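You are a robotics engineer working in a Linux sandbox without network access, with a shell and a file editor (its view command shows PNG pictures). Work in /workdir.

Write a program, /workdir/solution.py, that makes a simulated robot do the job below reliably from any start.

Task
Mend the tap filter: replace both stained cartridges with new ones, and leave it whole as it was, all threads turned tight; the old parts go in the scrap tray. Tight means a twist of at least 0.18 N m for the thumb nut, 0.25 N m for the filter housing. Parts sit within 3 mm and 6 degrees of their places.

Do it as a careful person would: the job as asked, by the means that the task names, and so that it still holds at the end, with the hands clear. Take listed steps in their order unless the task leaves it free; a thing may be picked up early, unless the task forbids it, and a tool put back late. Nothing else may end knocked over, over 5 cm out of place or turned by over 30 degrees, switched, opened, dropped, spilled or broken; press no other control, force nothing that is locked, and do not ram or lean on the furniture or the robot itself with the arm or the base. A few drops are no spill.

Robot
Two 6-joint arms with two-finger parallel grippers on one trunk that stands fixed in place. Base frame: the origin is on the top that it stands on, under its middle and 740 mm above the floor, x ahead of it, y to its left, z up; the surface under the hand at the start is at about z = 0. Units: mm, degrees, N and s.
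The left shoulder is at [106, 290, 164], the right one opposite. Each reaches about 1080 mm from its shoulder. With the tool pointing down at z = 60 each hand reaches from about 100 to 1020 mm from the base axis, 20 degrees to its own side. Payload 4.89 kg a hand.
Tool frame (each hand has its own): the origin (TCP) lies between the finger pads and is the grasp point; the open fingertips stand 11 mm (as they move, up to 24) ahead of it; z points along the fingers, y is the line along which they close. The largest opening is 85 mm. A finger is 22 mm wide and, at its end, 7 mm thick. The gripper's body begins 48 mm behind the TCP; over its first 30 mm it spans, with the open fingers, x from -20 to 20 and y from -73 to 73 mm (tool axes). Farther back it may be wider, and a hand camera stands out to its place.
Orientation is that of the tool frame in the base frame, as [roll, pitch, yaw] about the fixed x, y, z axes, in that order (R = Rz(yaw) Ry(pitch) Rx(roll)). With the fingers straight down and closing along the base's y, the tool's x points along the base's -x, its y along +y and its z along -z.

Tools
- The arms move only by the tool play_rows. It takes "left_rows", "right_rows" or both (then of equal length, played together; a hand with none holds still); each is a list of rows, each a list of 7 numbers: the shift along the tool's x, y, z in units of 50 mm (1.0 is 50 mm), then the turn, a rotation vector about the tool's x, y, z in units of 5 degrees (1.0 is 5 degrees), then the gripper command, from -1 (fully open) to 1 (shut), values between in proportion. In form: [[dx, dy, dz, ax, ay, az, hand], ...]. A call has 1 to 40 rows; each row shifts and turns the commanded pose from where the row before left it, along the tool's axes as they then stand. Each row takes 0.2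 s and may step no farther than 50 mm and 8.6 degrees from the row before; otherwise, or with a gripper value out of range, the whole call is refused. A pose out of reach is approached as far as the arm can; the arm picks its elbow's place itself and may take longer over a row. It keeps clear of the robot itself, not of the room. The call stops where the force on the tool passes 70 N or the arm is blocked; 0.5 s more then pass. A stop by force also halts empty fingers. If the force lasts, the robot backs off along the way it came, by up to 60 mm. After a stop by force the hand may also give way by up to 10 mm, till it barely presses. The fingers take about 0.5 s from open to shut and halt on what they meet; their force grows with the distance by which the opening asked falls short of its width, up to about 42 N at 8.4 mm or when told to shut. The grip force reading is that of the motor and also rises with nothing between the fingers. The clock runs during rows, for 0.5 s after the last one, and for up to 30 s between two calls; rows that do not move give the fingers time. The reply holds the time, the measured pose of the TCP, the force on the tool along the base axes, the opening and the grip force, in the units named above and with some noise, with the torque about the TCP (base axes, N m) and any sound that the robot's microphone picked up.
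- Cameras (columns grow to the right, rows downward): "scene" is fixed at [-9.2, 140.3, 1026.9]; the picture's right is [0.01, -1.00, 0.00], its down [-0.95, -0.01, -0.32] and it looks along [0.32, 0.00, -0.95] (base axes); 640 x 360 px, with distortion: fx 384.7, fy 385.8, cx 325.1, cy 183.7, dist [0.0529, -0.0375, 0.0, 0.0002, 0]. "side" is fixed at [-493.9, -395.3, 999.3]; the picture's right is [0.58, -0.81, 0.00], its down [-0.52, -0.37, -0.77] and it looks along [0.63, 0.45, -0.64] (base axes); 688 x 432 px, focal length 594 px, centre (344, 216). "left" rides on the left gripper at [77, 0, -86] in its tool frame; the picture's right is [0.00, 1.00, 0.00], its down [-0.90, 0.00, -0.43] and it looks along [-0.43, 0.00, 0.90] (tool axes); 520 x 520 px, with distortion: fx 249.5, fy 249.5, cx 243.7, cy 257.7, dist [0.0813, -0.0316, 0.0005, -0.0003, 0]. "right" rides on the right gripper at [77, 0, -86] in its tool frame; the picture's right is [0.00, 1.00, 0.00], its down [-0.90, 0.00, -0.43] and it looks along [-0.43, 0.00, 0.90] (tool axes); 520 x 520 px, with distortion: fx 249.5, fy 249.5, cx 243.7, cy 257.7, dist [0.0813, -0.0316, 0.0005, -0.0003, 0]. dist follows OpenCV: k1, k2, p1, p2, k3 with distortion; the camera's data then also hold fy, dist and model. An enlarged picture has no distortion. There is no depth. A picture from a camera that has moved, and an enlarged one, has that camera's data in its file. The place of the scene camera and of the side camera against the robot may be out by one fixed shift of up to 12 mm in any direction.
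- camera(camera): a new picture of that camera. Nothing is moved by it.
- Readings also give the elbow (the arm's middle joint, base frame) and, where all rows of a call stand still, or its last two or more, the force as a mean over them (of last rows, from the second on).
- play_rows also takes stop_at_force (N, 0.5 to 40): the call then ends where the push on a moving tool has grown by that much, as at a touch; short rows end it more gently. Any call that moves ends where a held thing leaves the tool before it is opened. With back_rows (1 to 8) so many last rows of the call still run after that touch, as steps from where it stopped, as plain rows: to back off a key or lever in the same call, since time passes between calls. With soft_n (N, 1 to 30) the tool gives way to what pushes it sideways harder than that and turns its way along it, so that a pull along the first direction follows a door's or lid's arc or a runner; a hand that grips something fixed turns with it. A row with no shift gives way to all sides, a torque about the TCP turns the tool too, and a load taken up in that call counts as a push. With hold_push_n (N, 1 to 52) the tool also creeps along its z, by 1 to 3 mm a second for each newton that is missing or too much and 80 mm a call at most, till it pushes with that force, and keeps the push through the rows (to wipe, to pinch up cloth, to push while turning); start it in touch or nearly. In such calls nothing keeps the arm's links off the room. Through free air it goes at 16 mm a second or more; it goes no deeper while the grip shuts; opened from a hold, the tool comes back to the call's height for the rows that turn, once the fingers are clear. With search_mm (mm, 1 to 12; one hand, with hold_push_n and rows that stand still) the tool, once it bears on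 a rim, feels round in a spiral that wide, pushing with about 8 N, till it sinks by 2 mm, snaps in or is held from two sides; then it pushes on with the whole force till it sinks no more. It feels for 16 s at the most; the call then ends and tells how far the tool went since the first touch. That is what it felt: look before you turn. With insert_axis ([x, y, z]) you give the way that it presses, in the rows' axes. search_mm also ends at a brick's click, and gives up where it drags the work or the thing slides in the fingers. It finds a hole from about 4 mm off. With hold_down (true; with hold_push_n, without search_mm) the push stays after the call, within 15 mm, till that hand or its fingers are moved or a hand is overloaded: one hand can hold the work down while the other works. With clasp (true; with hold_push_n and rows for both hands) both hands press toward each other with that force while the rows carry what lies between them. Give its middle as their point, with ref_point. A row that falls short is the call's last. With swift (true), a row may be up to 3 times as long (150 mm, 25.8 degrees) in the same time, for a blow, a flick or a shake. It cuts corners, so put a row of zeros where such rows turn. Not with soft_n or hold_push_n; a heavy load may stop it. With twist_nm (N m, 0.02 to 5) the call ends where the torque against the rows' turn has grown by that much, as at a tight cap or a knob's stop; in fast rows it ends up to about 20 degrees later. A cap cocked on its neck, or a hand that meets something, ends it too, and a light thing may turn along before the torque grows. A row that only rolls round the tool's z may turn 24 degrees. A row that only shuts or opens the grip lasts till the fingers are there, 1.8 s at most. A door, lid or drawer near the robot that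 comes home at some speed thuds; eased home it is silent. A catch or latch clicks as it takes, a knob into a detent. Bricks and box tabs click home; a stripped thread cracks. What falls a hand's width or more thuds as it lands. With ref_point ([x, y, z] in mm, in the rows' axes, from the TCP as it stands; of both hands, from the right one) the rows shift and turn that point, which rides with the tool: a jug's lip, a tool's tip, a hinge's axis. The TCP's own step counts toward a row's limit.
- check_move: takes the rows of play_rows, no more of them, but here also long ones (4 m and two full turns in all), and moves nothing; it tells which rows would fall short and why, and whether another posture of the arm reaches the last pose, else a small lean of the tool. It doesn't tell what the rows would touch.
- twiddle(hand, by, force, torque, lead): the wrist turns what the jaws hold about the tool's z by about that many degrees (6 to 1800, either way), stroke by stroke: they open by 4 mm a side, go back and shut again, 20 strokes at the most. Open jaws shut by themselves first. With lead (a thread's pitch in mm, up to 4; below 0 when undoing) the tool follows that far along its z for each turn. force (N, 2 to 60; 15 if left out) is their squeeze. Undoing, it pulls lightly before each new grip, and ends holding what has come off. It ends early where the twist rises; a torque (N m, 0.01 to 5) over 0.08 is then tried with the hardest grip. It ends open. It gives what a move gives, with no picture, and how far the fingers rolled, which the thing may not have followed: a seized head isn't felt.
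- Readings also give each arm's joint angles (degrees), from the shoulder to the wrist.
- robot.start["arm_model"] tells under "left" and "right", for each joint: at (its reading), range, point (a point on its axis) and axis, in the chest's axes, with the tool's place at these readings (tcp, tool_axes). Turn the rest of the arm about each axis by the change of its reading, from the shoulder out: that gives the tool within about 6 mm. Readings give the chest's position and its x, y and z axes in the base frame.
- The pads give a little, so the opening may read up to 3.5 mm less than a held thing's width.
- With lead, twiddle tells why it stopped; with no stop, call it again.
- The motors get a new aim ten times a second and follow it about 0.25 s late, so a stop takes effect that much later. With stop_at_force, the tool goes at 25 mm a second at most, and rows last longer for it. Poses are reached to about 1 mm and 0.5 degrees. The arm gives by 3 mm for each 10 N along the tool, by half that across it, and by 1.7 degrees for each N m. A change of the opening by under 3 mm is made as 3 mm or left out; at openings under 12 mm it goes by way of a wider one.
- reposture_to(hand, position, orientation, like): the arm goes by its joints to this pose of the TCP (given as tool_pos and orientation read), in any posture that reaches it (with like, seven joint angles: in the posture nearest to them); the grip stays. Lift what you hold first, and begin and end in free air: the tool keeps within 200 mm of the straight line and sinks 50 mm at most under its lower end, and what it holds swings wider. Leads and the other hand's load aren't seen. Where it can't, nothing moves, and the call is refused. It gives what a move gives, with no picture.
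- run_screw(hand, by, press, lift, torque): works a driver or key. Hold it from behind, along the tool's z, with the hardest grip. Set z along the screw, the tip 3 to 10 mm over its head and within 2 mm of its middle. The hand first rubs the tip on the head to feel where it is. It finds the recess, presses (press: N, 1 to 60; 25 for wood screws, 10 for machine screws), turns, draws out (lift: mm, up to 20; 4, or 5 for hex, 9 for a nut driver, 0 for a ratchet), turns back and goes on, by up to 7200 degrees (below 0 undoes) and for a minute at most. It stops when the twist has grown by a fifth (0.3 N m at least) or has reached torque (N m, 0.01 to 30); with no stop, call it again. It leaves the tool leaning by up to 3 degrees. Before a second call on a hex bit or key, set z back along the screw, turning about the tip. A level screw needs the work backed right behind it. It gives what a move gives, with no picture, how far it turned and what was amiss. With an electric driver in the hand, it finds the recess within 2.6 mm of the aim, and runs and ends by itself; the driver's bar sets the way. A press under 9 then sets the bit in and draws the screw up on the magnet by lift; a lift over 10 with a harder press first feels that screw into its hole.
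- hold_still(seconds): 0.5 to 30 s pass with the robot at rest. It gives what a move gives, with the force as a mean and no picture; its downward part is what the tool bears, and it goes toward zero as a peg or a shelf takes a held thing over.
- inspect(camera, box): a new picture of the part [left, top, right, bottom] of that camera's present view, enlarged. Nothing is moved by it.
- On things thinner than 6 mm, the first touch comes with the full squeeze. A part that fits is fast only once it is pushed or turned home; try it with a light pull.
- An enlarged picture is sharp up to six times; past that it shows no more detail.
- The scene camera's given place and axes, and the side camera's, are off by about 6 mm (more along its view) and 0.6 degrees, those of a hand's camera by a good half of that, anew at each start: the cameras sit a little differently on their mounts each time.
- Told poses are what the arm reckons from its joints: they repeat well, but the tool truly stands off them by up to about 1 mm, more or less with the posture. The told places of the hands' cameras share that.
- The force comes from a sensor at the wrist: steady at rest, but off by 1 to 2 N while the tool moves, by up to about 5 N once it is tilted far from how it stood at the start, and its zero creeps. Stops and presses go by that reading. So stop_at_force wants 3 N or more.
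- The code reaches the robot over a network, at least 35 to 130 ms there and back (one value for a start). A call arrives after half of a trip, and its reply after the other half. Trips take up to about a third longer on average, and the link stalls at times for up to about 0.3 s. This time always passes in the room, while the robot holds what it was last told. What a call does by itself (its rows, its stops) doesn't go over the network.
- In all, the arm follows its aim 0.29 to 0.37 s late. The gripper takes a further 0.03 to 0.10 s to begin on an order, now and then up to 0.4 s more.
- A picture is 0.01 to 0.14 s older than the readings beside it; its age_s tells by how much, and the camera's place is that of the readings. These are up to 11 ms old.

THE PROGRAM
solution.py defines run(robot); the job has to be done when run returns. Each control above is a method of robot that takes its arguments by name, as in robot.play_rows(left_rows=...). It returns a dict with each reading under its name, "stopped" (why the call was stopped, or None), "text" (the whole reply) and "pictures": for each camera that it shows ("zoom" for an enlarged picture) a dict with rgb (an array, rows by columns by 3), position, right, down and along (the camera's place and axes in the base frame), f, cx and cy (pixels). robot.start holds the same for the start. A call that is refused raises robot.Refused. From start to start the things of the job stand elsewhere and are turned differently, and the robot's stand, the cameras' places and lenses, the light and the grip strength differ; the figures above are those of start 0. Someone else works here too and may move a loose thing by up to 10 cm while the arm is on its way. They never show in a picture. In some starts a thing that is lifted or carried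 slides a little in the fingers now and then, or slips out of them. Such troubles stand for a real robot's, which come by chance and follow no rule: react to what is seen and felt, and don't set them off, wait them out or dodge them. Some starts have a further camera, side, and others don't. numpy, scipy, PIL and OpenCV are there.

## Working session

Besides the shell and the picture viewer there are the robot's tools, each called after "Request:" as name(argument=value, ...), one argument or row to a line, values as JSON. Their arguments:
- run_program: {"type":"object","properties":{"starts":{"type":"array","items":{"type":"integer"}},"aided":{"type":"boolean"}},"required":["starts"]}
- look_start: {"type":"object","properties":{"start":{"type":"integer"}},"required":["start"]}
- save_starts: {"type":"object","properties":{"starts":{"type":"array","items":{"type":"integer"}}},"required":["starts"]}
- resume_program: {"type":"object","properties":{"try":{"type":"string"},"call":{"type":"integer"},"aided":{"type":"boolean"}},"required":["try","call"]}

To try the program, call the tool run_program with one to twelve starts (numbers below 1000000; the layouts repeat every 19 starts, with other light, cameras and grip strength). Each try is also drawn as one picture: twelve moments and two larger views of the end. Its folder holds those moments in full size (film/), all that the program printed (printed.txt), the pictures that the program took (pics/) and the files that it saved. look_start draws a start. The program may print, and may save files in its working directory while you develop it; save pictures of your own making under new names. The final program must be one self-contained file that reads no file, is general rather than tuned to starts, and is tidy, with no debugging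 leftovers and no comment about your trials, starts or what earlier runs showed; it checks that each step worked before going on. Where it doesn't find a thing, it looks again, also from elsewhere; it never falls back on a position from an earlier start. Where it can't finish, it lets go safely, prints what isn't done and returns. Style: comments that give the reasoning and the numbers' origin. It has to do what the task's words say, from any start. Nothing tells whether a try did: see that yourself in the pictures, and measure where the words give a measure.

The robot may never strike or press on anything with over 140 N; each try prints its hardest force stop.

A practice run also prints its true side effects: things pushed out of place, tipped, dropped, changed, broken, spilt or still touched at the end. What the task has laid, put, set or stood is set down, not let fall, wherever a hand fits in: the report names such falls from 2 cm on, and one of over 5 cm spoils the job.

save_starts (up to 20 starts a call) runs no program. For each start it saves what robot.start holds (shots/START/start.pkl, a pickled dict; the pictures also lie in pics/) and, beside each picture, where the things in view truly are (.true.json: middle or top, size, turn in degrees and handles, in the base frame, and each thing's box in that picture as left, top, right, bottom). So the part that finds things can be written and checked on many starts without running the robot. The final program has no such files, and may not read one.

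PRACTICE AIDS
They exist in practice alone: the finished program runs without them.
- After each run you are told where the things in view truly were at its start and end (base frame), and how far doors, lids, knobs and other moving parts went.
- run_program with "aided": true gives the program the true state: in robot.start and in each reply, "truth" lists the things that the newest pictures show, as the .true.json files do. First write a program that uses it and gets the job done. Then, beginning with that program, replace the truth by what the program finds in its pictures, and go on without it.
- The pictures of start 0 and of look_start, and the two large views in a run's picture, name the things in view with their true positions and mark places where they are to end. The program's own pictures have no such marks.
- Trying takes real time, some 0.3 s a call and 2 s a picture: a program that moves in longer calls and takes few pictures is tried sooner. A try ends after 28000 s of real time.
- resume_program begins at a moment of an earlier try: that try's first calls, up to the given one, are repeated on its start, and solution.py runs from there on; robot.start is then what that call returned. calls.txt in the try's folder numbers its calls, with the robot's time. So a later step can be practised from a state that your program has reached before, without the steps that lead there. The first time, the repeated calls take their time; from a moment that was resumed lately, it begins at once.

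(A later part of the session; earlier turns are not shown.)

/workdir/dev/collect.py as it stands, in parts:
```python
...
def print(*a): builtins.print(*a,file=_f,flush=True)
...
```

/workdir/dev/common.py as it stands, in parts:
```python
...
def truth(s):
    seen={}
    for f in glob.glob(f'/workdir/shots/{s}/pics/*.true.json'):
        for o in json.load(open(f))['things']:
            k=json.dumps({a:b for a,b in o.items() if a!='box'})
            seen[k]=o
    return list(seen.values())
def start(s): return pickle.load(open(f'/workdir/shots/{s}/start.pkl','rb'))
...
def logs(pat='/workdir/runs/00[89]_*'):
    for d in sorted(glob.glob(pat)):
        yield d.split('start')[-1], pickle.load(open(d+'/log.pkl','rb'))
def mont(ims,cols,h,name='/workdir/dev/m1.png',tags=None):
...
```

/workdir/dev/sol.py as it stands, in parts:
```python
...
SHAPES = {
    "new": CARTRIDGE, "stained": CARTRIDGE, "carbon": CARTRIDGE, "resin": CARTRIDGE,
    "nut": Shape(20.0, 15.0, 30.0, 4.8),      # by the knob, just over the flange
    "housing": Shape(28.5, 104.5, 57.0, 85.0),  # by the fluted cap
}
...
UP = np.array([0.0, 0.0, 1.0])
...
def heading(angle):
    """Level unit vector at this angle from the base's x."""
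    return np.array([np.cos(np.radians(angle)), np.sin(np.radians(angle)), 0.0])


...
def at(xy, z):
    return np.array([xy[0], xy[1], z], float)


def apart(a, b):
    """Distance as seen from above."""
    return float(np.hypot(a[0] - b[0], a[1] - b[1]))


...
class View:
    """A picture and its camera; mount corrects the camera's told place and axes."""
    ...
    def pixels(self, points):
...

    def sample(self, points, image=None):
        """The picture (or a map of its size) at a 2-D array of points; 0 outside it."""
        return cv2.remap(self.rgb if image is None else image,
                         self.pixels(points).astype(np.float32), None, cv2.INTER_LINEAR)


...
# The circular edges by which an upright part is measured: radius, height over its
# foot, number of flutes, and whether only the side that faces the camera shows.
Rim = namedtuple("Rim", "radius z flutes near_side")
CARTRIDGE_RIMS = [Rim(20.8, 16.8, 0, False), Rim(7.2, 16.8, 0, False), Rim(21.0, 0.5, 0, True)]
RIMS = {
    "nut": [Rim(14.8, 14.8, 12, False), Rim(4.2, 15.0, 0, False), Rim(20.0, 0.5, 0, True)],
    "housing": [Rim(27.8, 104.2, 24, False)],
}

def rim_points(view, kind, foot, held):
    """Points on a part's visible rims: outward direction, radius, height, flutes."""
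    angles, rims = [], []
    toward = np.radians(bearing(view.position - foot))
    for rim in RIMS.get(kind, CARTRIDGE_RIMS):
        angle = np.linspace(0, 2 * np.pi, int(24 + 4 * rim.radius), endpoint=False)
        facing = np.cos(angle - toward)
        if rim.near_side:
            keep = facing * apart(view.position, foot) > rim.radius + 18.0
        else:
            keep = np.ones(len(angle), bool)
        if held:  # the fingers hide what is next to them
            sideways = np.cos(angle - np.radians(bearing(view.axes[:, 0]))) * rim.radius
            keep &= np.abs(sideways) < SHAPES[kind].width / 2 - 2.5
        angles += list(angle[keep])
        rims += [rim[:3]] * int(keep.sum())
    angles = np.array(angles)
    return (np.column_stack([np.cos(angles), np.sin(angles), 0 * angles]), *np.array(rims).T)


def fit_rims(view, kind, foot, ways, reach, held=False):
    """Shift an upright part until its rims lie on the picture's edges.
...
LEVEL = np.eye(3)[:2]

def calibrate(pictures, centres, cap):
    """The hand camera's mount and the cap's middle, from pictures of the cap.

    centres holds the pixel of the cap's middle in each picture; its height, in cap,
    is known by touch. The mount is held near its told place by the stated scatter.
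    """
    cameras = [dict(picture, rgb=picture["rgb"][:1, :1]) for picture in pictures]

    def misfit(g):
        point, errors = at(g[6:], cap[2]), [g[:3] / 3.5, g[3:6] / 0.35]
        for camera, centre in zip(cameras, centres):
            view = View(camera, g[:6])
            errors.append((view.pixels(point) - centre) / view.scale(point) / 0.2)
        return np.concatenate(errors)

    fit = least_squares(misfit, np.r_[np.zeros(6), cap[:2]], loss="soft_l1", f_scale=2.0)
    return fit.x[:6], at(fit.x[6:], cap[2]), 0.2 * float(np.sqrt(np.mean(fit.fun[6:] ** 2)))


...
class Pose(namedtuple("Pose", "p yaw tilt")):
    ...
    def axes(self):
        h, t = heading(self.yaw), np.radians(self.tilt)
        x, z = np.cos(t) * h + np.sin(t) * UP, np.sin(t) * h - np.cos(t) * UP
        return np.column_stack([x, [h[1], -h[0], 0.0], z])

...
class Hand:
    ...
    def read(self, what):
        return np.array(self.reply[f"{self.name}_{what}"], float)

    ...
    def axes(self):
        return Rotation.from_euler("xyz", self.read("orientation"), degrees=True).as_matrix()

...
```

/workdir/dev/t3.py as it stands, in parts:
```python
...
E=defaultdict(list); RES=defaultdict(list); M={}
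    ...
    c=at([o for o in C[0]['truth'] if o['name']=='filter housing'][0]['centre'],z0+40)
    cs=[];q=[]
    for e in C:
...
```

View /workdir/dev/m1.png

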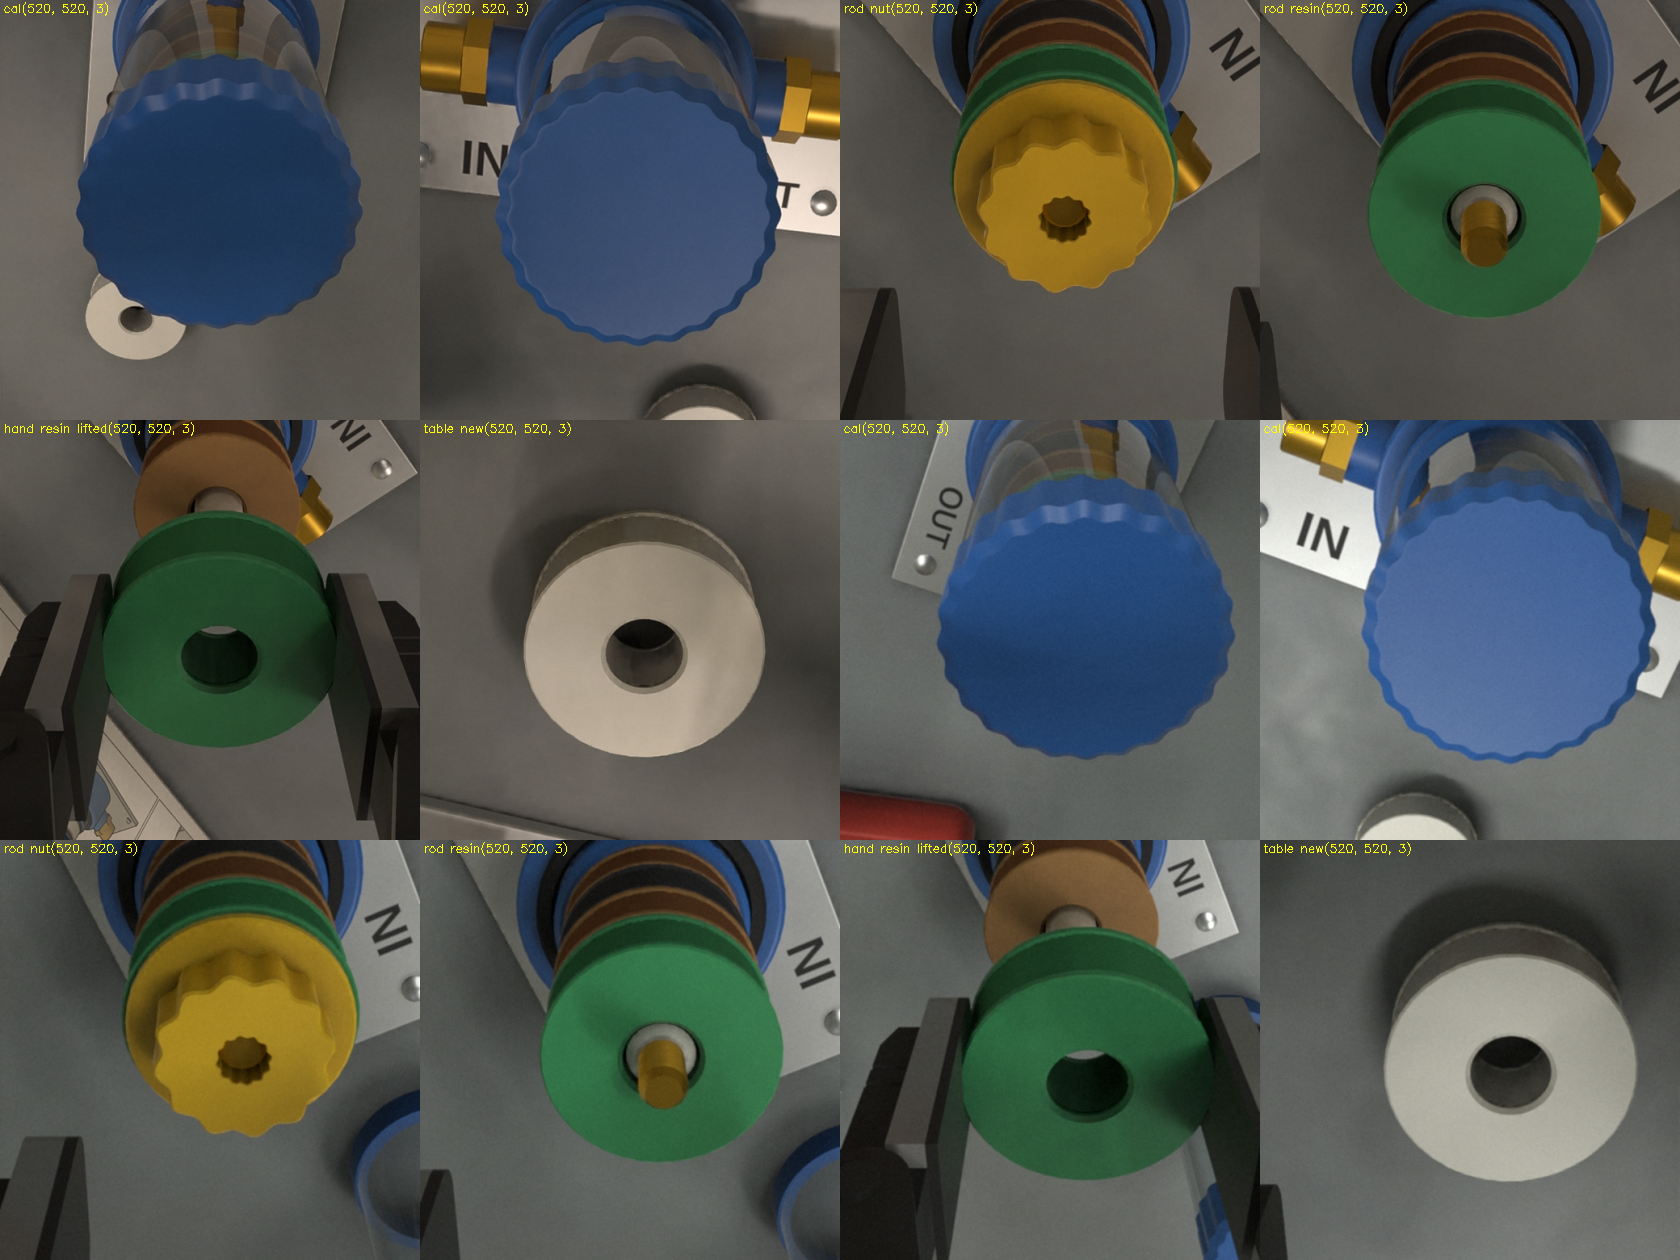

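```bash
cd /workdir/dev && python - <<'EOF'
import re
s=open('../src/b2_fit.py').read()
s=s.replace('''# foot, number of flutes, and whether only the side that faces the camera shows.
Rim = namedtuple("Rim", "radius z flutes near_side")
CARTRIDGE_RIMS = [Rim(20.8, 16.8, 0, False), Rim(7.2, 16.8, 0, False), Rim(21.0, 0.5, 0, True)]
RIMS = {
    "nut": [Rim(14.8, 14.8, 12, False), Rim(4.2, 15.0, 0, False), Rim(20.0, 0.5, 0, True)],
    "housing": [Rim(27.8, 104.2, 24, False)],
}''','''# foot, number of flutes, and the side of it, seen from the camera, that shows well.
Rim = namedtuple("Rim", "radius z flutes side")
CARTRIDGE_RIMS = [Rim(21.0, 16.2, 0, "all"), Rim(6.7, 16.2, 0, "all"), Rim(21.0, 0.8, 0, "near")]
RIMS = {
    "nut": [Rim(14.5, 14.4, 12, "all"), Rim(4.3, 15.0, 0, "all"), Rim(20.0, 0.5, 0, "near")],
    "housing": [Rim(28.0, 103.0, 24, "far")],
}''')
s=s.replace('''        facing = np.cos(angle - toward)
        if rim.near_side:
            keep = facing * apart(view.position, foot) > rim.radius + 18.0
        else:
            keep = np.ones(len(angle), bool)
''','''        beyond = np.cos(angle - toward) * apart(view.position, foot) - rim.radius
        keep = {"near": beyond > 18.0, "far": beyond < 0.0, "all": angle >= 0}[rim.side]
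''')
open('../src/b2_fit.py','w').write(s)
EOF
cat ../src/a_head.py ../src/b_view.py ../src/b2_fit.py ../src/c_motion.py > sol.py && python t3.py
```

```text
1 [ 1.71 -1.84  1.11  0.05  0.17  0.06] [-0.48  0.81] 0.18 [0.92 0.86 0.94 0.83 0.94 0.96 0.99]
10 [-0.04  0.46  4.73 -0.27 -0.09 -0.05] [-0.09 -0.86] 0.26 [0.68 0.66 0.7  0.63 0.95 0.95 0.94]
12 [ 1.12  0.32 -2.71  0.24  0.04 -0.  ] [-0.04 -0.12] 0.15 [0.81 0.72 0.84 0.83 0.83 1.   1.  ]
14 [ 3.7  -2.18  1.96 -0.02 -0.04 -0.08] [-0.02  0.08] 0.17 [0.73 0.63 0.73 0.69 0.82 0.98 0.94]
17 [ 1.37  5.62 -2.87  0.14 -0.03 -0.03] [0.   0.61] 0.19 [0.67 0.62 0.65 0.67 0.89 0.88 0.87]
2 [ 0.75  3.5  -5.24  0.35 -0.11 -0.07] [ 0.16 -0.2 ] 0.27 [0.58 0.56 0.58 0.5  0.62 0.75 0.8 ]
4 [-1.32 -0.85 -1.84  0.21 -0.07 -0.01] [-0.15  0.51] 0.19 [0.96 0.84 1.   0.93 0.98 0.99 0.98]
5 [-6.04 -2.81  5.48 -0.07 -0.01  0.06] [ 0.72 -0.59] 0.36 [0.58 0.83 0.63 0.71 0.74 0.73 0.69]
7 [-1.88  2.79 -5.32  0.33  0.1   0.07] [0.17 0.48] 0.19 [0.61 0.66 0.64 0.62 0.86 0.89 0.93]
8 [-0.21 -4.    2.75  0.04  0.09  0.03] [-0.75 -0.08] 0.3 [0.62 0.73 0.64 0.73 0.71 0.74 0.73]
9 [ 1.21  2.65 -6.17  0.39 -0.08 -0.06] [-0.4  -0.11] 0.11 [0.56 0.58 0.55 0.49 0.79 0.79 0.77]
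('hand', 'carbon') 30 mean [-0.62 -0.07  0.69  0.82 -0.04 -2.15] sd [1.57 0.42 0.16 1.62 0.4  1.06] minq 0.44 [(21.0, 0.41), (6.7, 0.12)]
('hand', 'housing') 31 mean [-0.67  0.03  0.94 -0.57  0.01 -0.1 ] sd [1.2  0.46 0.05 1.54 0.46 1.25] minq 0.83 [(28.0, 0.01)]
('hand', 'new') 66 mean [-0.59  0.11  0.77  0.63  0.09 -1.83] sd [1.45 0.42 0.15 1.65 0.44 1.13] minq 0.45 [(21.0, 0.34), (6.7, 0.15)]
('hand', 'nut') 30 mean [-0.77  0.06  0.83 -0.1   0.05 -0.86] sd [1.16 0.4  0.08 1.47 0.39 1.13] minq 0.72 [(4.3, 0.06), (20.0, 0.39), (14.5, -0.04)]
('hand', 'resin') 30 mean [-0.61  0.07  0.68  0.8   0.01 -2.01] sd [1.56 0.34 0.17 1.72 0.32 1.18] minq 0.39 [(21.0, 0.44), (6.7, -0.06)]
('hand', 'stained') 60 mean [-0.65 -0.03  0.65  0.78 -0.04 -2.04] sd [1.41 0.41 0.16 1.56 0.39 1.07] minq 0.32 [(21.0, 0.45), (6.7, 0.05)]
('rod', 'carbon') 10 mean [-0.39 -0.15  0.7   0.29 -0.17 -1.91] sd [0.77 0.36 0.04 0.84 0.4  1.04] minq 0.59 [(21.0, 0.19), (6.7, -0.37)]
('rod', 'housing') 11 mean [-0.07 -0.02  0.94  0.47 -0.05 -0.69] sd [1.26 0.18 0.06 1.25 0.16 0.84] minq 0.81 [(28.0, 0.08)]
('rod', 'nut') 10 mean [-0.26  0.09  0.88  0.03  0.07 -0.55] sd [1.05 0.24 0.02 1.12 0.24 1.11] minq 0.83 [(4.3, -0.01), (20.0, 0.16), (14.5, -0.06)]
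('rod', 'resin') 10 mean [-0.37  0.06  0.7   0.63  0.02 -2.13] sd [0.89 0.17 0.08 1.1  0.19 1.13] minq 0.54 [(21.0, 0.31), (6.7, -0.39)]
('rod', 'stained') 20 mean [-0.14 -0.12  0.72  0.65 -0.14 -2.36] sd [0.81 0.33 0.1  0.97 0.36 1.14] minq 0.58 [(21.0, 0.19), (6.7, -0.12)]
('table', 'carbon') 10 mean [-0.1   0.16  0.89  0.78  0.13 -1.94] sd [1.1  0.33 0.07 1.16 0.36 0.66] minq 0.74 [(21.0, 0.26), (6.7, 0.16)]
('table', 'housing') 10 mean [-0.1   0.03  0.92  0.42  0.04 -0.71] sd [0.97 0.52 0.06 1.16 0.51 0.75] minq 0.83 [(28.0, 0.06)]
('table', 'new') 36 mean [-0.32  0.    0.95  0.34  0.   -1.52] sd [1.17 0.38 0.05 1.33 0.38 0.79] minq 0.8 [(21.0, 0.2), (6.7, 0.07)]
('table', 'nut') 10 mean [-0.5  -0.17  0.93 -0.96 -0.17  1.  ] sd [0.97 0.49 0.04 1.22 0.48 1.04] minq 0.83 [(4.3, -0.02), (20.0, -0.07), (14.5, -0.14)]
('table', 'resin') 10 mean [-0.42 -0.01  0.93  0.   -0.   -0.79] sd [1.17 0.46 0.06 1.3  0.45 0.81] minq 0.82 [(21.0, 0.16), (6.7, 0.08)]
('table', 'stained') 20 mean [-0.43 -0.17  0.91 -0.36 -0.16 -0.11] sd [1.1  0.43 0.06 1.41 0.44 0.98] minq 0.82 [(21.0, 0.06), (6.7, 0.05)]
```

```bash
cd /workdir/dev && cat > t5.py <<'EOF'
from sol import *
from common import *
from collections import defaultdict
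np.set_printoptions(precision=2,suppress=True,linewidth=190)
NAME=dict(new='sediment cartridge',stained='stained cartridge',carbon='carbon cartridge',resin='resin cartridge',nut='thumb nut',housing='filter housing')
M=pickle.load(open('mounts.pkl','rb'))
for s,L in logs():
    m=M[s]; E=defaultdict(list); z0=L[0]['z0']
    C=[e for e in L if e['tag']=='cal']
    o=[o for o in C[0]['truth'] if o['name']=='filter housing'][0]
    c=at(o['centre'],z0+40)
    print(s,o['centre'],o['foot_top_z'],'cal',np.array([((fit_rims(View(e['pic'],m),'housing',c,LEVEL,12)[0]-c)@e['R'])[0] for e in C]))
    for e in L:
        t=e['tag'].split()
        if t[0] not in('hand','table','rod'): continue
        os=[o for o in e['truth'] if o['name']==NAME[t[1]]]
        if not os: continue
        o=min(os,key=lambda o:np.linalg.norm(o['centre']-e['p'])); ft=np.array(o['centre'])-UP*SHAPES[t[1]].height/2
        if apart(ft,e['p'])>5 or (t[0]=='hand' and e['w']<20): continue
        if t[0]=='table': ft[2]=z0+(4 if t[1]=='stained' else 0)
        f,k=fit_rims(View(e['pic'],m),t[1],ft+[3,-2,0],LEVEL,7,t[0]=='hand')
        E[t[0]+('H' if t[1]=='housing' else '')].append(((f-ft)@e['R'])[0])
    print('    ',{k:(round(float(np.mean(v)),2),round(float(np.std(v)),2)) for k,v in E.items()})
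EOF
python t5.py
```

```text
1 [314.0, 100.0, 91.0] [39.0, 144.0] cal [ 1.01  1.33 -0.69  0.18 -0.09 -0.39  1.28]
     {'rodH': (-0.24, 0.0), 'handH': (0.51, 0.2), 'tableH': (0.04, 0.0), 'rod': (-0.02, 0.26), 'hand': (-0.52, 0.63), 'table': (-0.57, 0.28)}
10 [243.0, 116.0, 88.0] [35.0, 140.0] cal [-0.23  1.55  1.37  0.62  0.16  1.48 -0.21]
     {'rodH': (2.05, 0.0), 'handH': (0.87, 0.44), 'tableH': (1.07, 0.0), 'rod': (1.17, 0.1), 'hand': (0.98, 0.72), 'table': (0.62, 0.57)}
12 [252.0, 172.0, 87.0] [35.0, 139.0] cal [-0.64  0.18 -0.45 -0.66 -0.34 -0.15 -0.4 ]
     {'rodH': (-0.07, 0.0), 'handH': (-1.08, 0.77), 'tableH': (-0.59, 0.0), 'rod': (-0.84, 0.28), 'hand': (-1.45, 0.4), 'table': (-0.85, 0.27)}
14 [269.0, 92.0, 86.0] [33.0, 138.0] cal [0.61 1.06 0.26 0.55 0.59 0.22 0.34]
     {'rodH': (1.6, 0.0), 'handH': (0.49, 0.46), 'tableH': (1.24, 0.0), 'rod': (0.41, 0.13), 'hand': (0.56, 0.27), 'table': (0.09, 0.3)}
17 [277.0, 170.0, 88.0] [36.0, 140.0] cal [-0.6  -0.58 -1.87 -1.   -0.43 -1.18 -0.34]
     {'rodH': (-1.98, 0.0), 'handH': (-1.48, 0.45), 'tableH': (-1.59, 0.0), 'rod': (-1.65, 0.28), 'hand': (-1.98, 0.39), 'table': (-1.46, 0.29)}
2 [226.0, 141.0, 88.0] [36.0, 140.0] cal [-1.88 -1.1  -1.12 -0.83 -0.57 -0.52 -1.46]
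     {'rodH': (-1.61, 0.0), 'handH': (-1.69, 0.57), 'tableH': (-1.17, 0.0), 'rod': (-1.61, 0.15), 'hand': (-2.84, 0.44), 'table': (-2.02, 0.39)}
4 [284.0, 240.0, 87.0] [35.0, 139.0] cal [ 0.21  0.59 -0.75 -0.32  0.03 -0.62  0.29]
     {'rodH': (0.07, 0.0), 'handH': (-1.12, 0.07), 'tableH': (-0.78, 0.0), 'rod': (-0.58, 0.2), 'hand': (-0.96, 0.29), 'table': (-0.31, 0.39)}
5 [274.0, 110.0, 87.0] [35.0, 139.0] cal [ 0.63  1.16  1.84  1.96  1.43  1.31 -0.24]
     {'rodH': (1.2, 0.0), 'handH': (0.73, 0.14), 'tableH': (0.68, 0.0), 'rod': (0.71, 0.29), 'hand': (0.76, 0.37), 'table': (1.23, 0.29)}
7 [321.0, 85.0, 90.0] [38.0, 142.0] cal [-0.83 -0.73 -1.63 -1.24 -0.38 -1.24 -0.49]
     {'rodH': (-1.94, 0.0), 'handH': (-2.15, 0.24), 'tableH': (-0.79, 0.0), 'rod': (-1.48, 0.31), 'hand': (-2.32, 0.38), 'table': (-1.55, 0.34)}
8 [317.0, 44.0, 91.0] [39.0, 143.0] cal [ 0.65  2.36  1.04  0.25 -0.07  1.09  0.81]
     {'rodH': (1.78, 0.0), 'handH': (-1.15, 0.53), 'tableH': (0.91, 0.0), 'rod': (1.02, 0.43), 'hand': (0.8, 0.47), 'table': (1.06, 0.11)}
9 [350.0, 158.0, 91.0] [39.0, 143.0] cal [-1.39 -0.87 -1.31 -1.77 -1.07 -0.65 -0.64]
     {'rodH': (-1.41, 0.0), 'handH': (-2.7, 0.0)}
```

```bash
cd /workdir/dev && python - <<'EOF'
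s=open('../src/b2_fit.py').read()
s=s[:s.index('def calibrate')]+'''def calibrate(pictures, foot):
    """The hand camera's mount and the housing's foot, from pictures of its cap.

    The height of foot is known by touch. Each picture gives the cap's direction to
    about 0.15 mm and, by its size, its distance to about 1 mm; the mount is held
    near its told place by the stated scatter of 3.5 mm and 0.35 degrees.
    """
    rise = UP * RIMS["housing"][0].z
    sightings = []
    for picture in pictures:
        view = View(picture)
        found, _ = fit_rims(view, "housing", foot, LEVEL, 16)
        found, quality = fit_rims(view, "housing", found, view.sight_axes(found + rise), 4)
        if quality > 0.5:
            camera = dict(picture, rgb=picture["rgb"][:1, :1])
            sightings.append((camera, (found + rise - view.position) @ view.axes))

    def misfit(g):
        errors = [g[:3] / 3.5, g[3:6] / 0.35]
        for camera, seen in sightings:
            view = View(camera, g[:6])
            miss = (at(g[6:], foot[2]) + rise - view.position) @ view.axes - seen
            along = seen * (miss @ seen) / (seen @ seen)
            errors.append((miss - along) / 0.15 + along / 1.0)
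        return np.concatenate(errors)

    fit = least_squares(misfit, np.r_[np.zeros(6), foot[:2]], loss="soft_l1", f_scale=2.0)
    return fit.x[:6], at(fit.x[6:], foot[2]), float(np.sqrt(np.mean(fit.fun[6:] ** 2))), len(sightings)
'''
open('../src/b2_fit.py','w').write(s)
s=open('../src/b_view.py').read()
s=s.replace('''    def sample(''','''    def sight_axes(self, point):
        """Steps of 1 mm across the line of sight to point, and of 3 mm along it."""
        sight = point - self.position
        return [self.axes[:, 0], self.axes[:, 1], 3.0 * sight / np.linalg.norm(sight)]

    def sample(''')
open('../src/b_view.py','w').write(s)
s=open('t3.py').read()
a=s.index('    cs=[];q=[]'); b=s.index('    for e in L:')
s=s[:a]+"    m,cap,err,n=calibrate([e['pic'] for e in C],c+[4,-3,0]); M[s]=m; print(s,m,cap[:2]-c[:2],round(err,2),n)\n"+s[b:]
open('t3.py','w').write(s)
EOF
cat ../src/a_head.py ../src/b_view.py ../src/b2_fit.py ../src/c_motion.py > sol.py && python t3.py && python t5.py | grep -v cal
```

```text
1 [ 1.78 -1.22  1.39  0.14  0.15  0.05] [-0.45  0.81] 0.84 7
10 [-0.63  1.86  4.85 -0.04  0.04  0.03] [-0.02 -0.84] 1.02 7
12 [ 1.12 -0.77 -3.25  0.06  0.03 -0.01] [-0.03 -0.11] 0.81 7
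14 [ 3.35 -0.82  2.99  0.22  0.03 -0.03] [0.02 0.07] 0.87 7
17 [ 1.43  4.34 -2.38 -0.02 -0.05 -0.03] [0.03 0.62] 0.97 7
2 [ 0.67  1.59 -5.43  0.08 -0.09 -0.07] [ 0.17 -0.29] 0.91 7
4 [-1.29 -0.05 -0.11  0.42 -0.08 -0.01] [-0.13  0.5 ] 0.98 7
5 [-5.84 -0.36  6.7   0.33 -0.05  0.02] [ 0.69 -0.53] 0.85 7
7 [-1.97  1.81 -4.03  0.26  0.12  0.09] [0.16 0.49] 0.9 7
8 [-0.19 -0.97  5.49  0.63  0.08  0.04] [-0.66 -0.24] 0.93 7
9 [ 1.24  0.78 -5.92  0.14 -0.08 -0.05] [-0.35 -0.08] 0.49 7
('hand', 'carbon') 30 mean [-0.78 -0.1   0.76  0.21 -0.08 -1.43] sd [0.62 0.39 0.1  0.47 0.38 0.53] minq 0.55 [(21.0, 0.32), (6.7, 0.09)]
('hand', 'housing') 31 mean [-0.29 -0.03  0.94 -0.68 -0.06  0.29] sd [0.59 0.42 0.06 1.62 0.46 1.25] minq 0.78 [(28.0, 0.0)]
('hand', 'new') 66 mean [-0.89  0.05  0.84 -0.11  0.03 -1.12] sd [0.53 0.41 0.1  0.52 0.42 0.63] minq 0.6 [(21.0, 0.24), (6.7, 0.12)]
('hand', 'nut') 30 mean [-0.81  0.02  0.88 -0.7   0.01 -0.14] sd [0.54 0.39 0.06 0.4  0.38 0.57] minq 0.76 [(4.3, 0.03), (20.0, 0.21), (14.5, -0.14)]
('hand', 'resin') 30 mean [-0.76 -0.    0.76  0.17 -0.03 -1.27] sd [0.68 0.32 0.13 0.59 0.31 0.61] minq 0.48 [(21.0, 0.31), (6.7, -0.06)]
('hand', 'stained') 60 mean [-0.76 -0.08  0.73  0.15 -0.08 -1.28] sd [0.56 0.36 0.12 0.52 0.35 0.58] minq 0.4 [(21.0, 0.31), (6.7, 0.04)]
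('rod', 'carbon') 10 mean [-0.56 -0.16  0.71 -0.14 -0.15 -1.18] sd [0.25 0.35 0.03 0.14 0.35 0.51] minq 0.65 [(21.0, 0.12), (6.7, -0.37)]
('rod', 'housing') 11 mean [ 0.12 -0.04  0.94  0.1  -0.04  0.02] sd [0.48 0.15 0.04 0.26 0.14 0.46] minq 0.88 [(28.0, 0.01)]
('rod', 'nut') 10 mean [-0.39  0.08  0.89 -0.46  0.06  0.15] sd [0.21 0.17 0.02 0.21 0.17 0.62] minq 0.86 [(4.3, -0.02), (20.0, 0.07), (14.5, -0.13)]
('rod', 'resin') 10 mean [-0.53  0.04  0.74  0.13  0.02 -1.39] sd [0.21 0.12 0.03 0.21 0.12 0.58] minq 0.7 [(21.0, 0.18), (6.7, -0.41)]
('rod', 'stained') 20 mean [-0.34 -0.11  0.77  0.22 -0.13 -1.65] sd [0.19 0.29 0.08 0.2  0.31 0.64] minq 0.65 [(21.0, 0.15), (6.7, -0.12)]
('table', 'carbon') 10 mean [-0.28  0.12  0.93  0.29  0.1  -1.22] sd [0.42 0.31 0.01 0.44 0.32 0.15] minq 0.91 [(21.0, 0.18), (6.7, 0.11)]
('table', 'housing') 10 mean [-0.05  0.01  0.93 -0.03  0.01 -0.03] sd [0.42 0.5  0.05 0.43 0.5  0.17] minq 0.86 [(28.0, 0.0)]
('table', 'new') 36 mean [-0.57 -0.03  0.98 -0.21 -0.03 -0.79] sd [0.4  0.39 0.02 0.44 0.39 0.25] minq 0.93 [(21.0, 0.11), (6.7, 0.03)]
('table', 'nut') 10 mean [-0.66 -0.2   0.92 -1.45 -0.2   1.71] sd [0.35 0.46 0.05 0.37 0.45 0.47] minq 0.77 [(4.3, -0.05), (20.0, -0.14), (14.5, -0.21)]
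('table', 'resin') 10 mean [-0.52 -0.04  0.89 -0.5  -0.03 -0.05] sd [0.43 0.44 0.05 0.42 0.44 0.31] minq 0.82 [(21.0, 0.06), (6.7, 0.06)]
('table', 'stained') 20 mean [-0.52 -0.19  0.85 -0.86 -0.19  0.61] sd [0.43 0.39 0.03 0.62 0.39 0.59] minq 0.81 [(21.0, -0.03), (6.7, 0.01)]
     {'rodH': (-0.63, 0.0), 'handH': (0.14, 0.19), 'tableH': (-0.33, 0.0), 'rod': (-0.4, 0.27), 'hand': (-0.98, 0.63), 'table': (-0.97, 0.28)}
     {'rodH': (1.13, 0.0), 'handH': (-0.26, 0.45), 'tableH': (0.25, 0.0), 'rod': (0.46, 0.05), 'hand': (-0.11, 0.71), 'table': (-0.2, 0.56)}
     {'rodH': (0.43, 0.0), 'handH': (-0.58, 0.77), 'tableH': (-0.09, 0.0), 'rod': (-0.29, 0.26), 'hand': (-0.75, 0.39), 'table': (-0.26, 0.27)}
     {'rodH': (1.11, 0.0), 'handH': (0.15, 0.46), 'tableH': (0.72, 0.0), 'rod': (-0.28, 0.09), 'hand': (-0.24, 0.27), 'table': (-0.63, 0.3)}
     {'rodH': (-0.86, 0.0), 'handH': (0.04, 0.44), 'tableH': (-0.61, 0.0), 'rod': (-0.91, 0.2), 'hand': (-0.82, 0.4), 'table': (-0.6, 0.3)}
     {'rodH': (-0.27, 0.0), 'handH': (-0.07, 0.57), 'tableH': (0.06, 0.0), 'rod': (-0.51, 0.08), 'hand': (-1.3, 0.43), 'table': (-0.79, 0.4)}
     {'rodH': (0.33, 0.0), 'handH': (-0.29, 0.09), 'tableH': (-0.54, 0.0), 'rod': (-0.83, 0.13), 'hand': (-1.01, 0.31), 'table': (-0.47, 0.32)}
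     {'rodH': (-0.06, 0.0), 'handH': (-0.42, 0.15), 'tableH': (-0.5, 0.0), 'rod': (-0.61, 0.2), 'hand': (-0.94, 0.37), 'table': (-0.2, 0.28)}
     {'rodH': (-0.6, 0.0), 'handH': (-0.2, 0.24), 'tableH': (0.35, 0.0), 'rod': (-0.81, 0.24), 'hand': (-1.16, 0.36), 'table': (-0.74, 0.32)}
     {'rodH': (0.86, 0.0), 'handH': (-1.24, 0.53), 'tableH': (0.15, 0.0), 'rod': (-0.42, 0.4), 'hand': (-0.95, 0.36), 'table': (-0.42, 0.16)}
     {'rodH': (0.0, 0.0), 'handH': (-0.84, 0.0)}
```

```bash
cd /workdir/dev && sed -i 's/Rim(28.0, 103.0, 24/Rim(28.0, 102.2, 24/; s/Rim(14.5, 14.4, 12/Rim(14.4, 14.4, 12/' ../src/b2_fit.py && cat ../src/a_head.py ../src/b_view.py ../src/b2_fit.py ../src/c_motion.py > sol.py && cat > t6.py <<'EOF'
from sol import *
from common import *
ims=[]
for s in range(19):
    st=start(s); T=truth(s); L=[o for o in T if o['name']=='leaflet'][0]; c=[o for o in T if o['name']=='filter housing'][0]['centre']
    tr=[o for o in T if o['name']=='scrap'][0]
    v=View(st['pictures']['scene']); im=st['pictures']['scene']['rgb'].copy()
    a=heading(L['yaw']); b=heading(L['yaw']+90); C=at(L['centre'],L['centre'][2]-132)
    q=[C+a*210*i+b*96*j for i,j in((1,1),(1,-1),(-1,-1),(-1,1))]
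    cv2.polylines(im,[v.pixels(np.array(q)).astype(np.int32)],True,(255,0,0),1)
    ims.append(im)
    def dl(p):
        d=at(p,0)-C; return int(np.hypot(max(abs(d@a)-210,0),max(abs(d@b)-96,0)))
    N=[o['centre'] for o in T if o['name']=='sediment cartridge']
    print(s,'L',L['centre'][:2],L['yaw'],'to filt',dl(c),'tray',dl(tr['top']),'new',[dl(n) for n in N],'| new-filt',[int(apart(n,c)) for n in N],'new-tray',[int(apart(n,tr['top'])) for n in N],'tray-filt',int(apart(c,tr['top'])), 'nn',int(apart(*N)) if len(N)==2 else '')
print(set(o['name'] for o in T))
mont(ims,4,480,tags=list(range(19)))
EOF
python t6.py
```

```text
0 L [567.0, 207.0] -100.0 to filt 228 tray 164 new [330, 368] | new-filt [107, 308] new-tray [269, 206] tray-filt 216 nn 282
1 L [594.0, -5.0] -108.0 to filt 202 tray 153 new [337, 314] | new-filt [277, 118] new-tray [184, 305] tray-filt 228 nn 280
2 L [545.0, 83.0] -83.0 to filt 213 tray 150 new [309, 278] | new-filt [98, 167] new-tray [322, 198] tray-filt 311 nn 133
3 L [527.0, 144.0] -136.0 to filt 83 tray 198 new [216, 161] | new-filt [160, 180] new-tray [340, 200] tray-filt 305 nn 142
4 L [505.0, 363.0] -91.0 to filt 122 tray 307 new [240, 128] | new-filt [130, 127] new-tray [237, 195] tray-filt 310 nn 139
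5 L [530.0, -52.0] -89.0 to filt 157 tray 228 new [315, 283] | new-filt [182, 126] new-tray [178, 258] tray-filt 255 nn 102
6 L [586.0, 105.0] -99.0 to filt 224 tray 328 new [279, 71] | new-filt [187, 154] new-tray [160, 391] tray-filt 346 nn 259
7 L [645.0, 116.0] -115.0 to filt 184 tray 145 new [389, 315] | new-filt [231, 133] new-tray [301, 299] tray-filt 193 nn 158
8 L [640.0, 143.0] -107.0 to filt 183 tray 233 new [394, 247] | new-filt [254, 179] new-tray [316, 159] tray-filt 283 nn 167
9 L [671.0, 219.0] -83.0 to filt 230 tray 214 new [437, 368] | new-filt [315, 140] new-tray [223, 253] tray-filt 225 nn 224
10 L [541.0, 272.0] -85.0 to filt 214 tray 200 new [309, 356] | new-filt [139, 143] new-tray [191, 309] tray-filt 221 nn 130
11 L [559.0, 0.0] -103.0 to filt 143 tray 307 new [123, 191] | new-filt [132, 182] new-tray [219, 202] tray-filt 164 nn 81
12 L [525.0, 361.0] -89.0 to filt 180 tray 391 new [290, 151] | new-filt [122, 136] new-tray [242, 241] tray-filt 316 nn 182Traceback (most recent call last):
  File "/workdir/dev/t6.py", line 5, in <module>
    st=start(s); T=truth(s); L=[o for o in T if o['name']=='leaflet'][0]; c=[o for o in T if o['name']=='filter housing'][0]['centre']
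                               ~~~~~~~~~~~~~~~~~~~~~~~~~~~~~~~~~~~~~~^^^
IndexError: list index out of range
```

View /workdir/dev/m1.png

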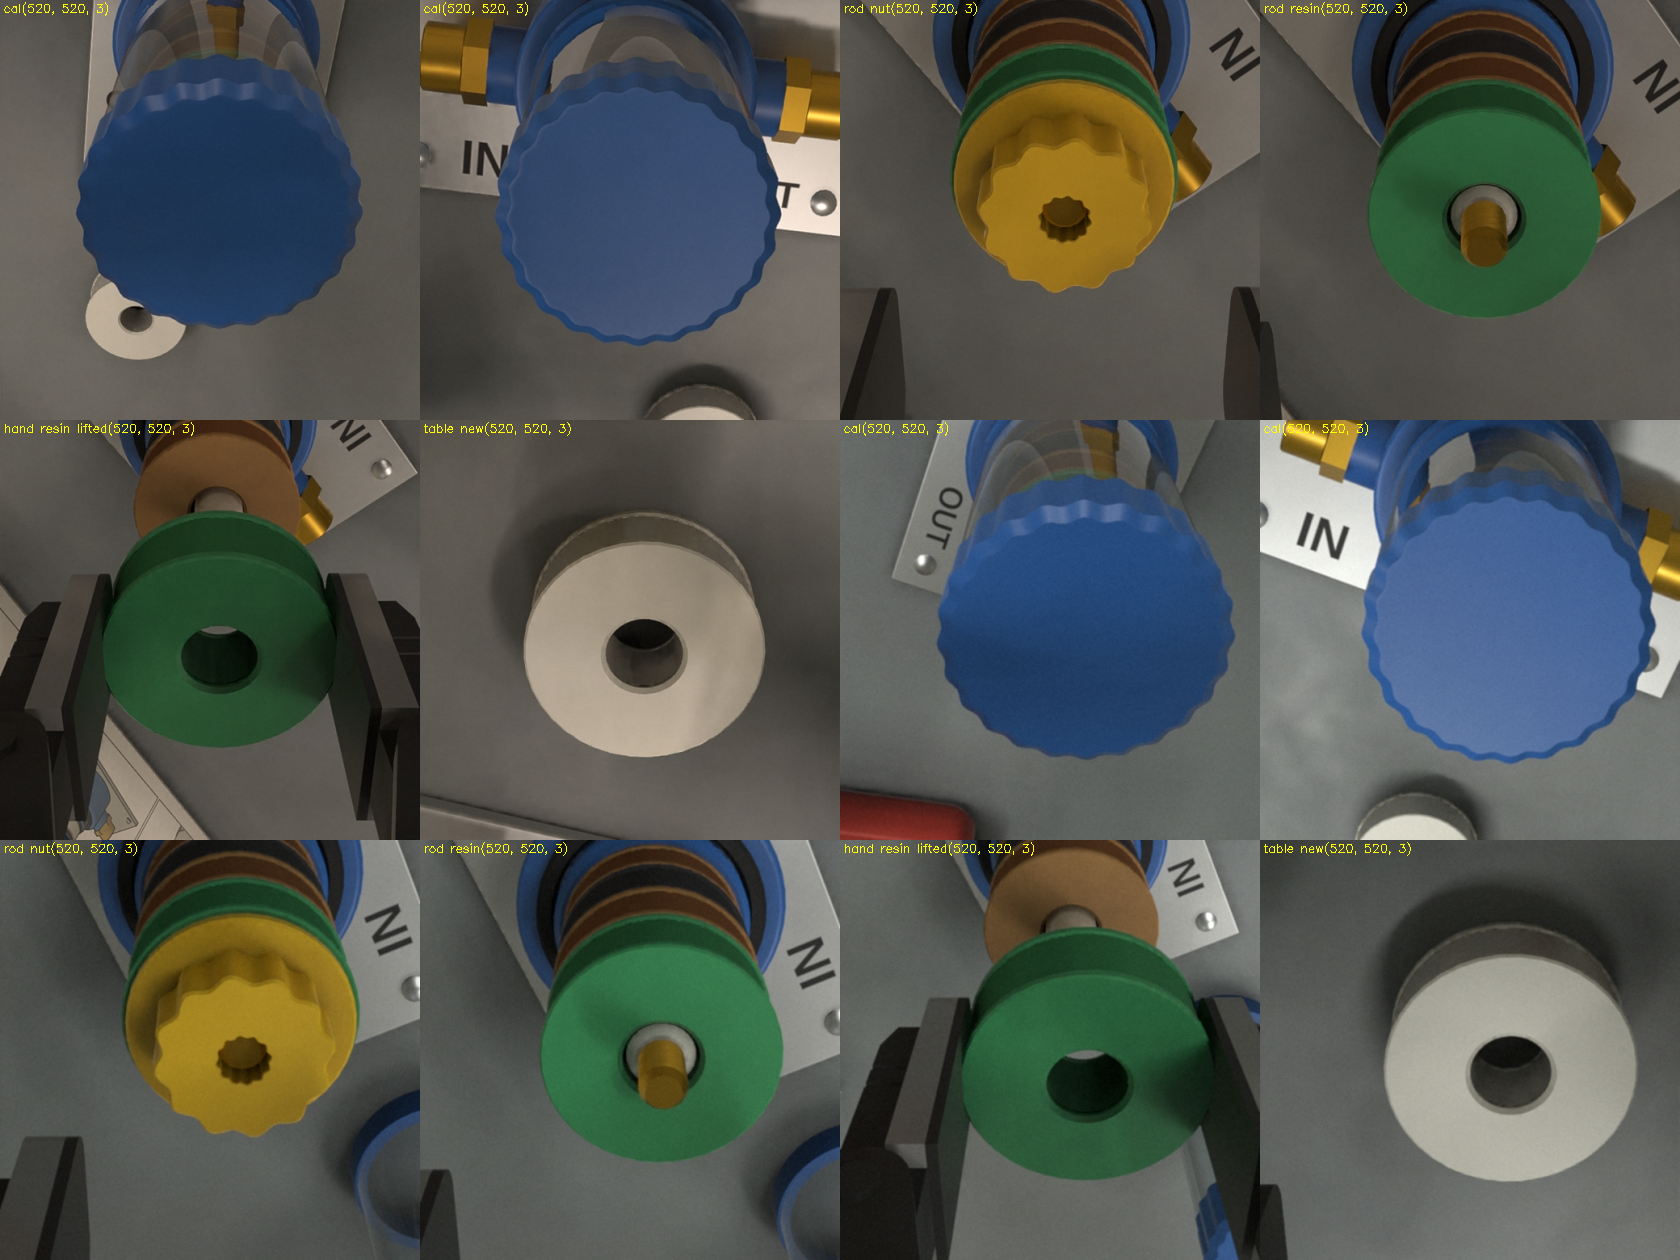

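```bash
cd /workdir/dev && sed -i 's/^for s in range(19):/for s in [0,3,4,6,9,11,12,32,14,15,16,17,18,51,70,89]:/; s/L=\[o for o in T if o\[.name.\]==.leaflet.\]\[0\]/L=([o for o in T if o["name"]=="leaflet"]+[dict(centre=[-900,0,0],yaw=0)])[0]/; s/tags=list(range(19))/tags=[0,3,4,6,9,11,12,32,14,15,16,17,18,51,70,89]/' t6.py && python t6.py | tail -10
```

```text
32 L [-900, 0] 0 to filt 791 tray 907 new [679, 899] | new-filt [112, 121] new-tray [371, 231] tray-filt 308 nn 229
14 L [542.0, 265.0] -65.0 to filt 224 tray 275 new [445, 312] | new-filt [261, 110] new-tray [192, 289] tray-filt 223 nn 245
15 L [553.0, 331.0] -94.0 to filt 152 tray 186 new [375, 82] | new-filt [284, 160] new-tray [365, 142] tray-filt 302 nn 303
16 L [461.0, -69.0] -98.0 to filt 173 tray 129 new [86, 284] | new-filt [101, 188] new-tray [140, 158] tray-filt 191 nn 222
17 L [579.0, 101.0] -87.0 to filt 201 tray 189 new [288, 430] | new-filt [170, 362] new-tray [177, 241] tray-filt 293 nn 195
18 L [609.0, 113.0] -115.0 to filt 215 tray 152 new [335, 356] | new-filt [212, 310] new-tray [220, 208] tray-filt 221 nn 130
51 L [-900, 0] 0 to filt 791 tray 907 new [679, 899] | new-filt [112, 121] new-tray [371, 231] tray-filt 308 nn 229
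70 L [-900, 0] 0 to filt 791 tray 907 new [679, 899] | new-filt [112, 121] new-tray [371, 231] tray-filt 308 nn 229
89 L [-900, 0] 0 to filt 791 tray 907 new [679, 899] | new-filt [112, 121] new-tray [371, 231] tray-filt 308 nn 229
{'resin cartridge', 'filter housing', 'scrap', 'stained cartridge', 'carbon cartridge', 'sediment cartridge'}
```

View /workdir/dev/m1.png

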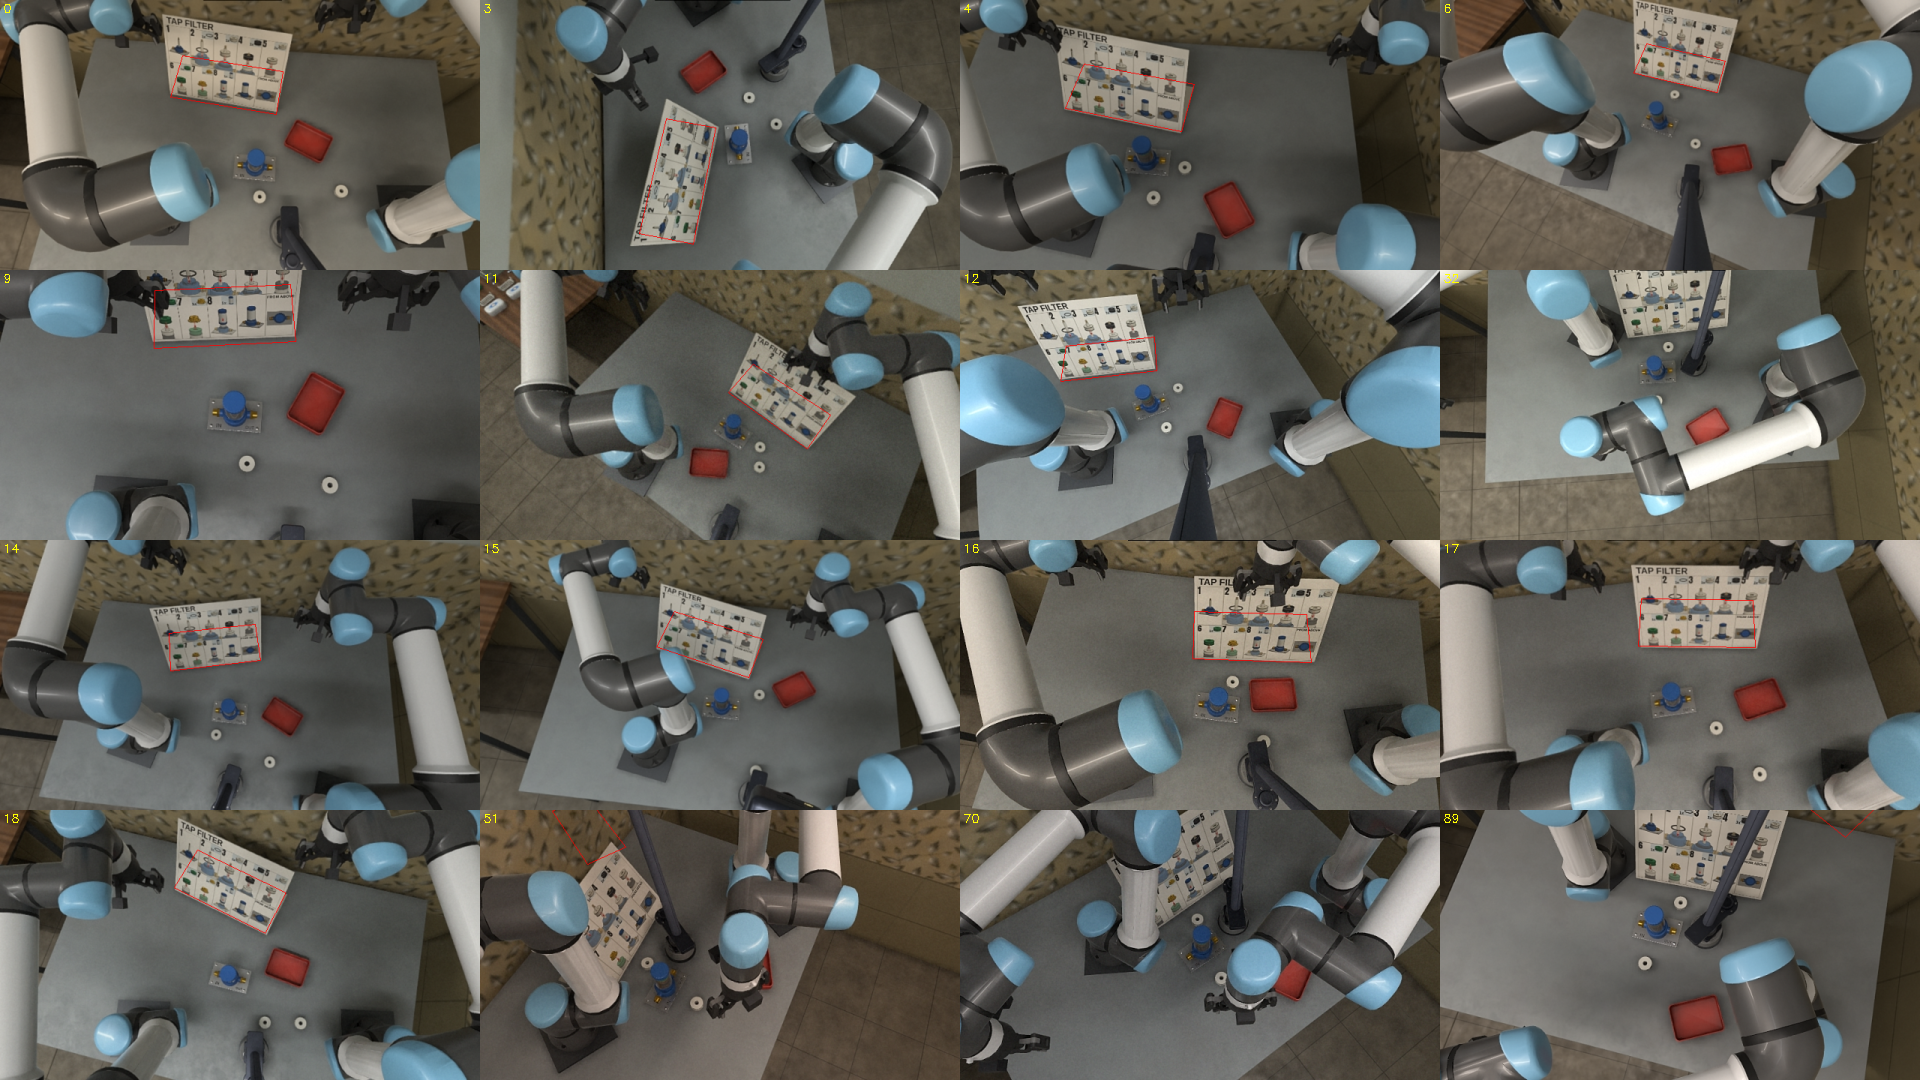

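```bash
cd /workdir/dev && cat > t7.py <<'EOF'
from sol import *
from common import *
ims=[];tags=[]
for s,L in logs('/workdir/runs/009_start[58]'):
    idx=[i for i,e in enumerate(L) if e['tag'] in('table stained','table carbon','table new','table housing')][:5]
    for i in idx[:1]+idx[2:]:
        for e in (L[i-1],L[i]):
            ims.append(e['pic']['rgb']); tags.append(e['tag']+str(e['pic']['rgb'].reshape(-1,3).mean(0).round()))
    for e in L:
        if e['tag'] in('hand housing lifted','hand housing carried'): ims.append(e['pic']['rgb']); tags.append(e['tag'])
mont(ims,5,340,tags=tags)
EOF
python t7.py
```

```text
(no output)
```

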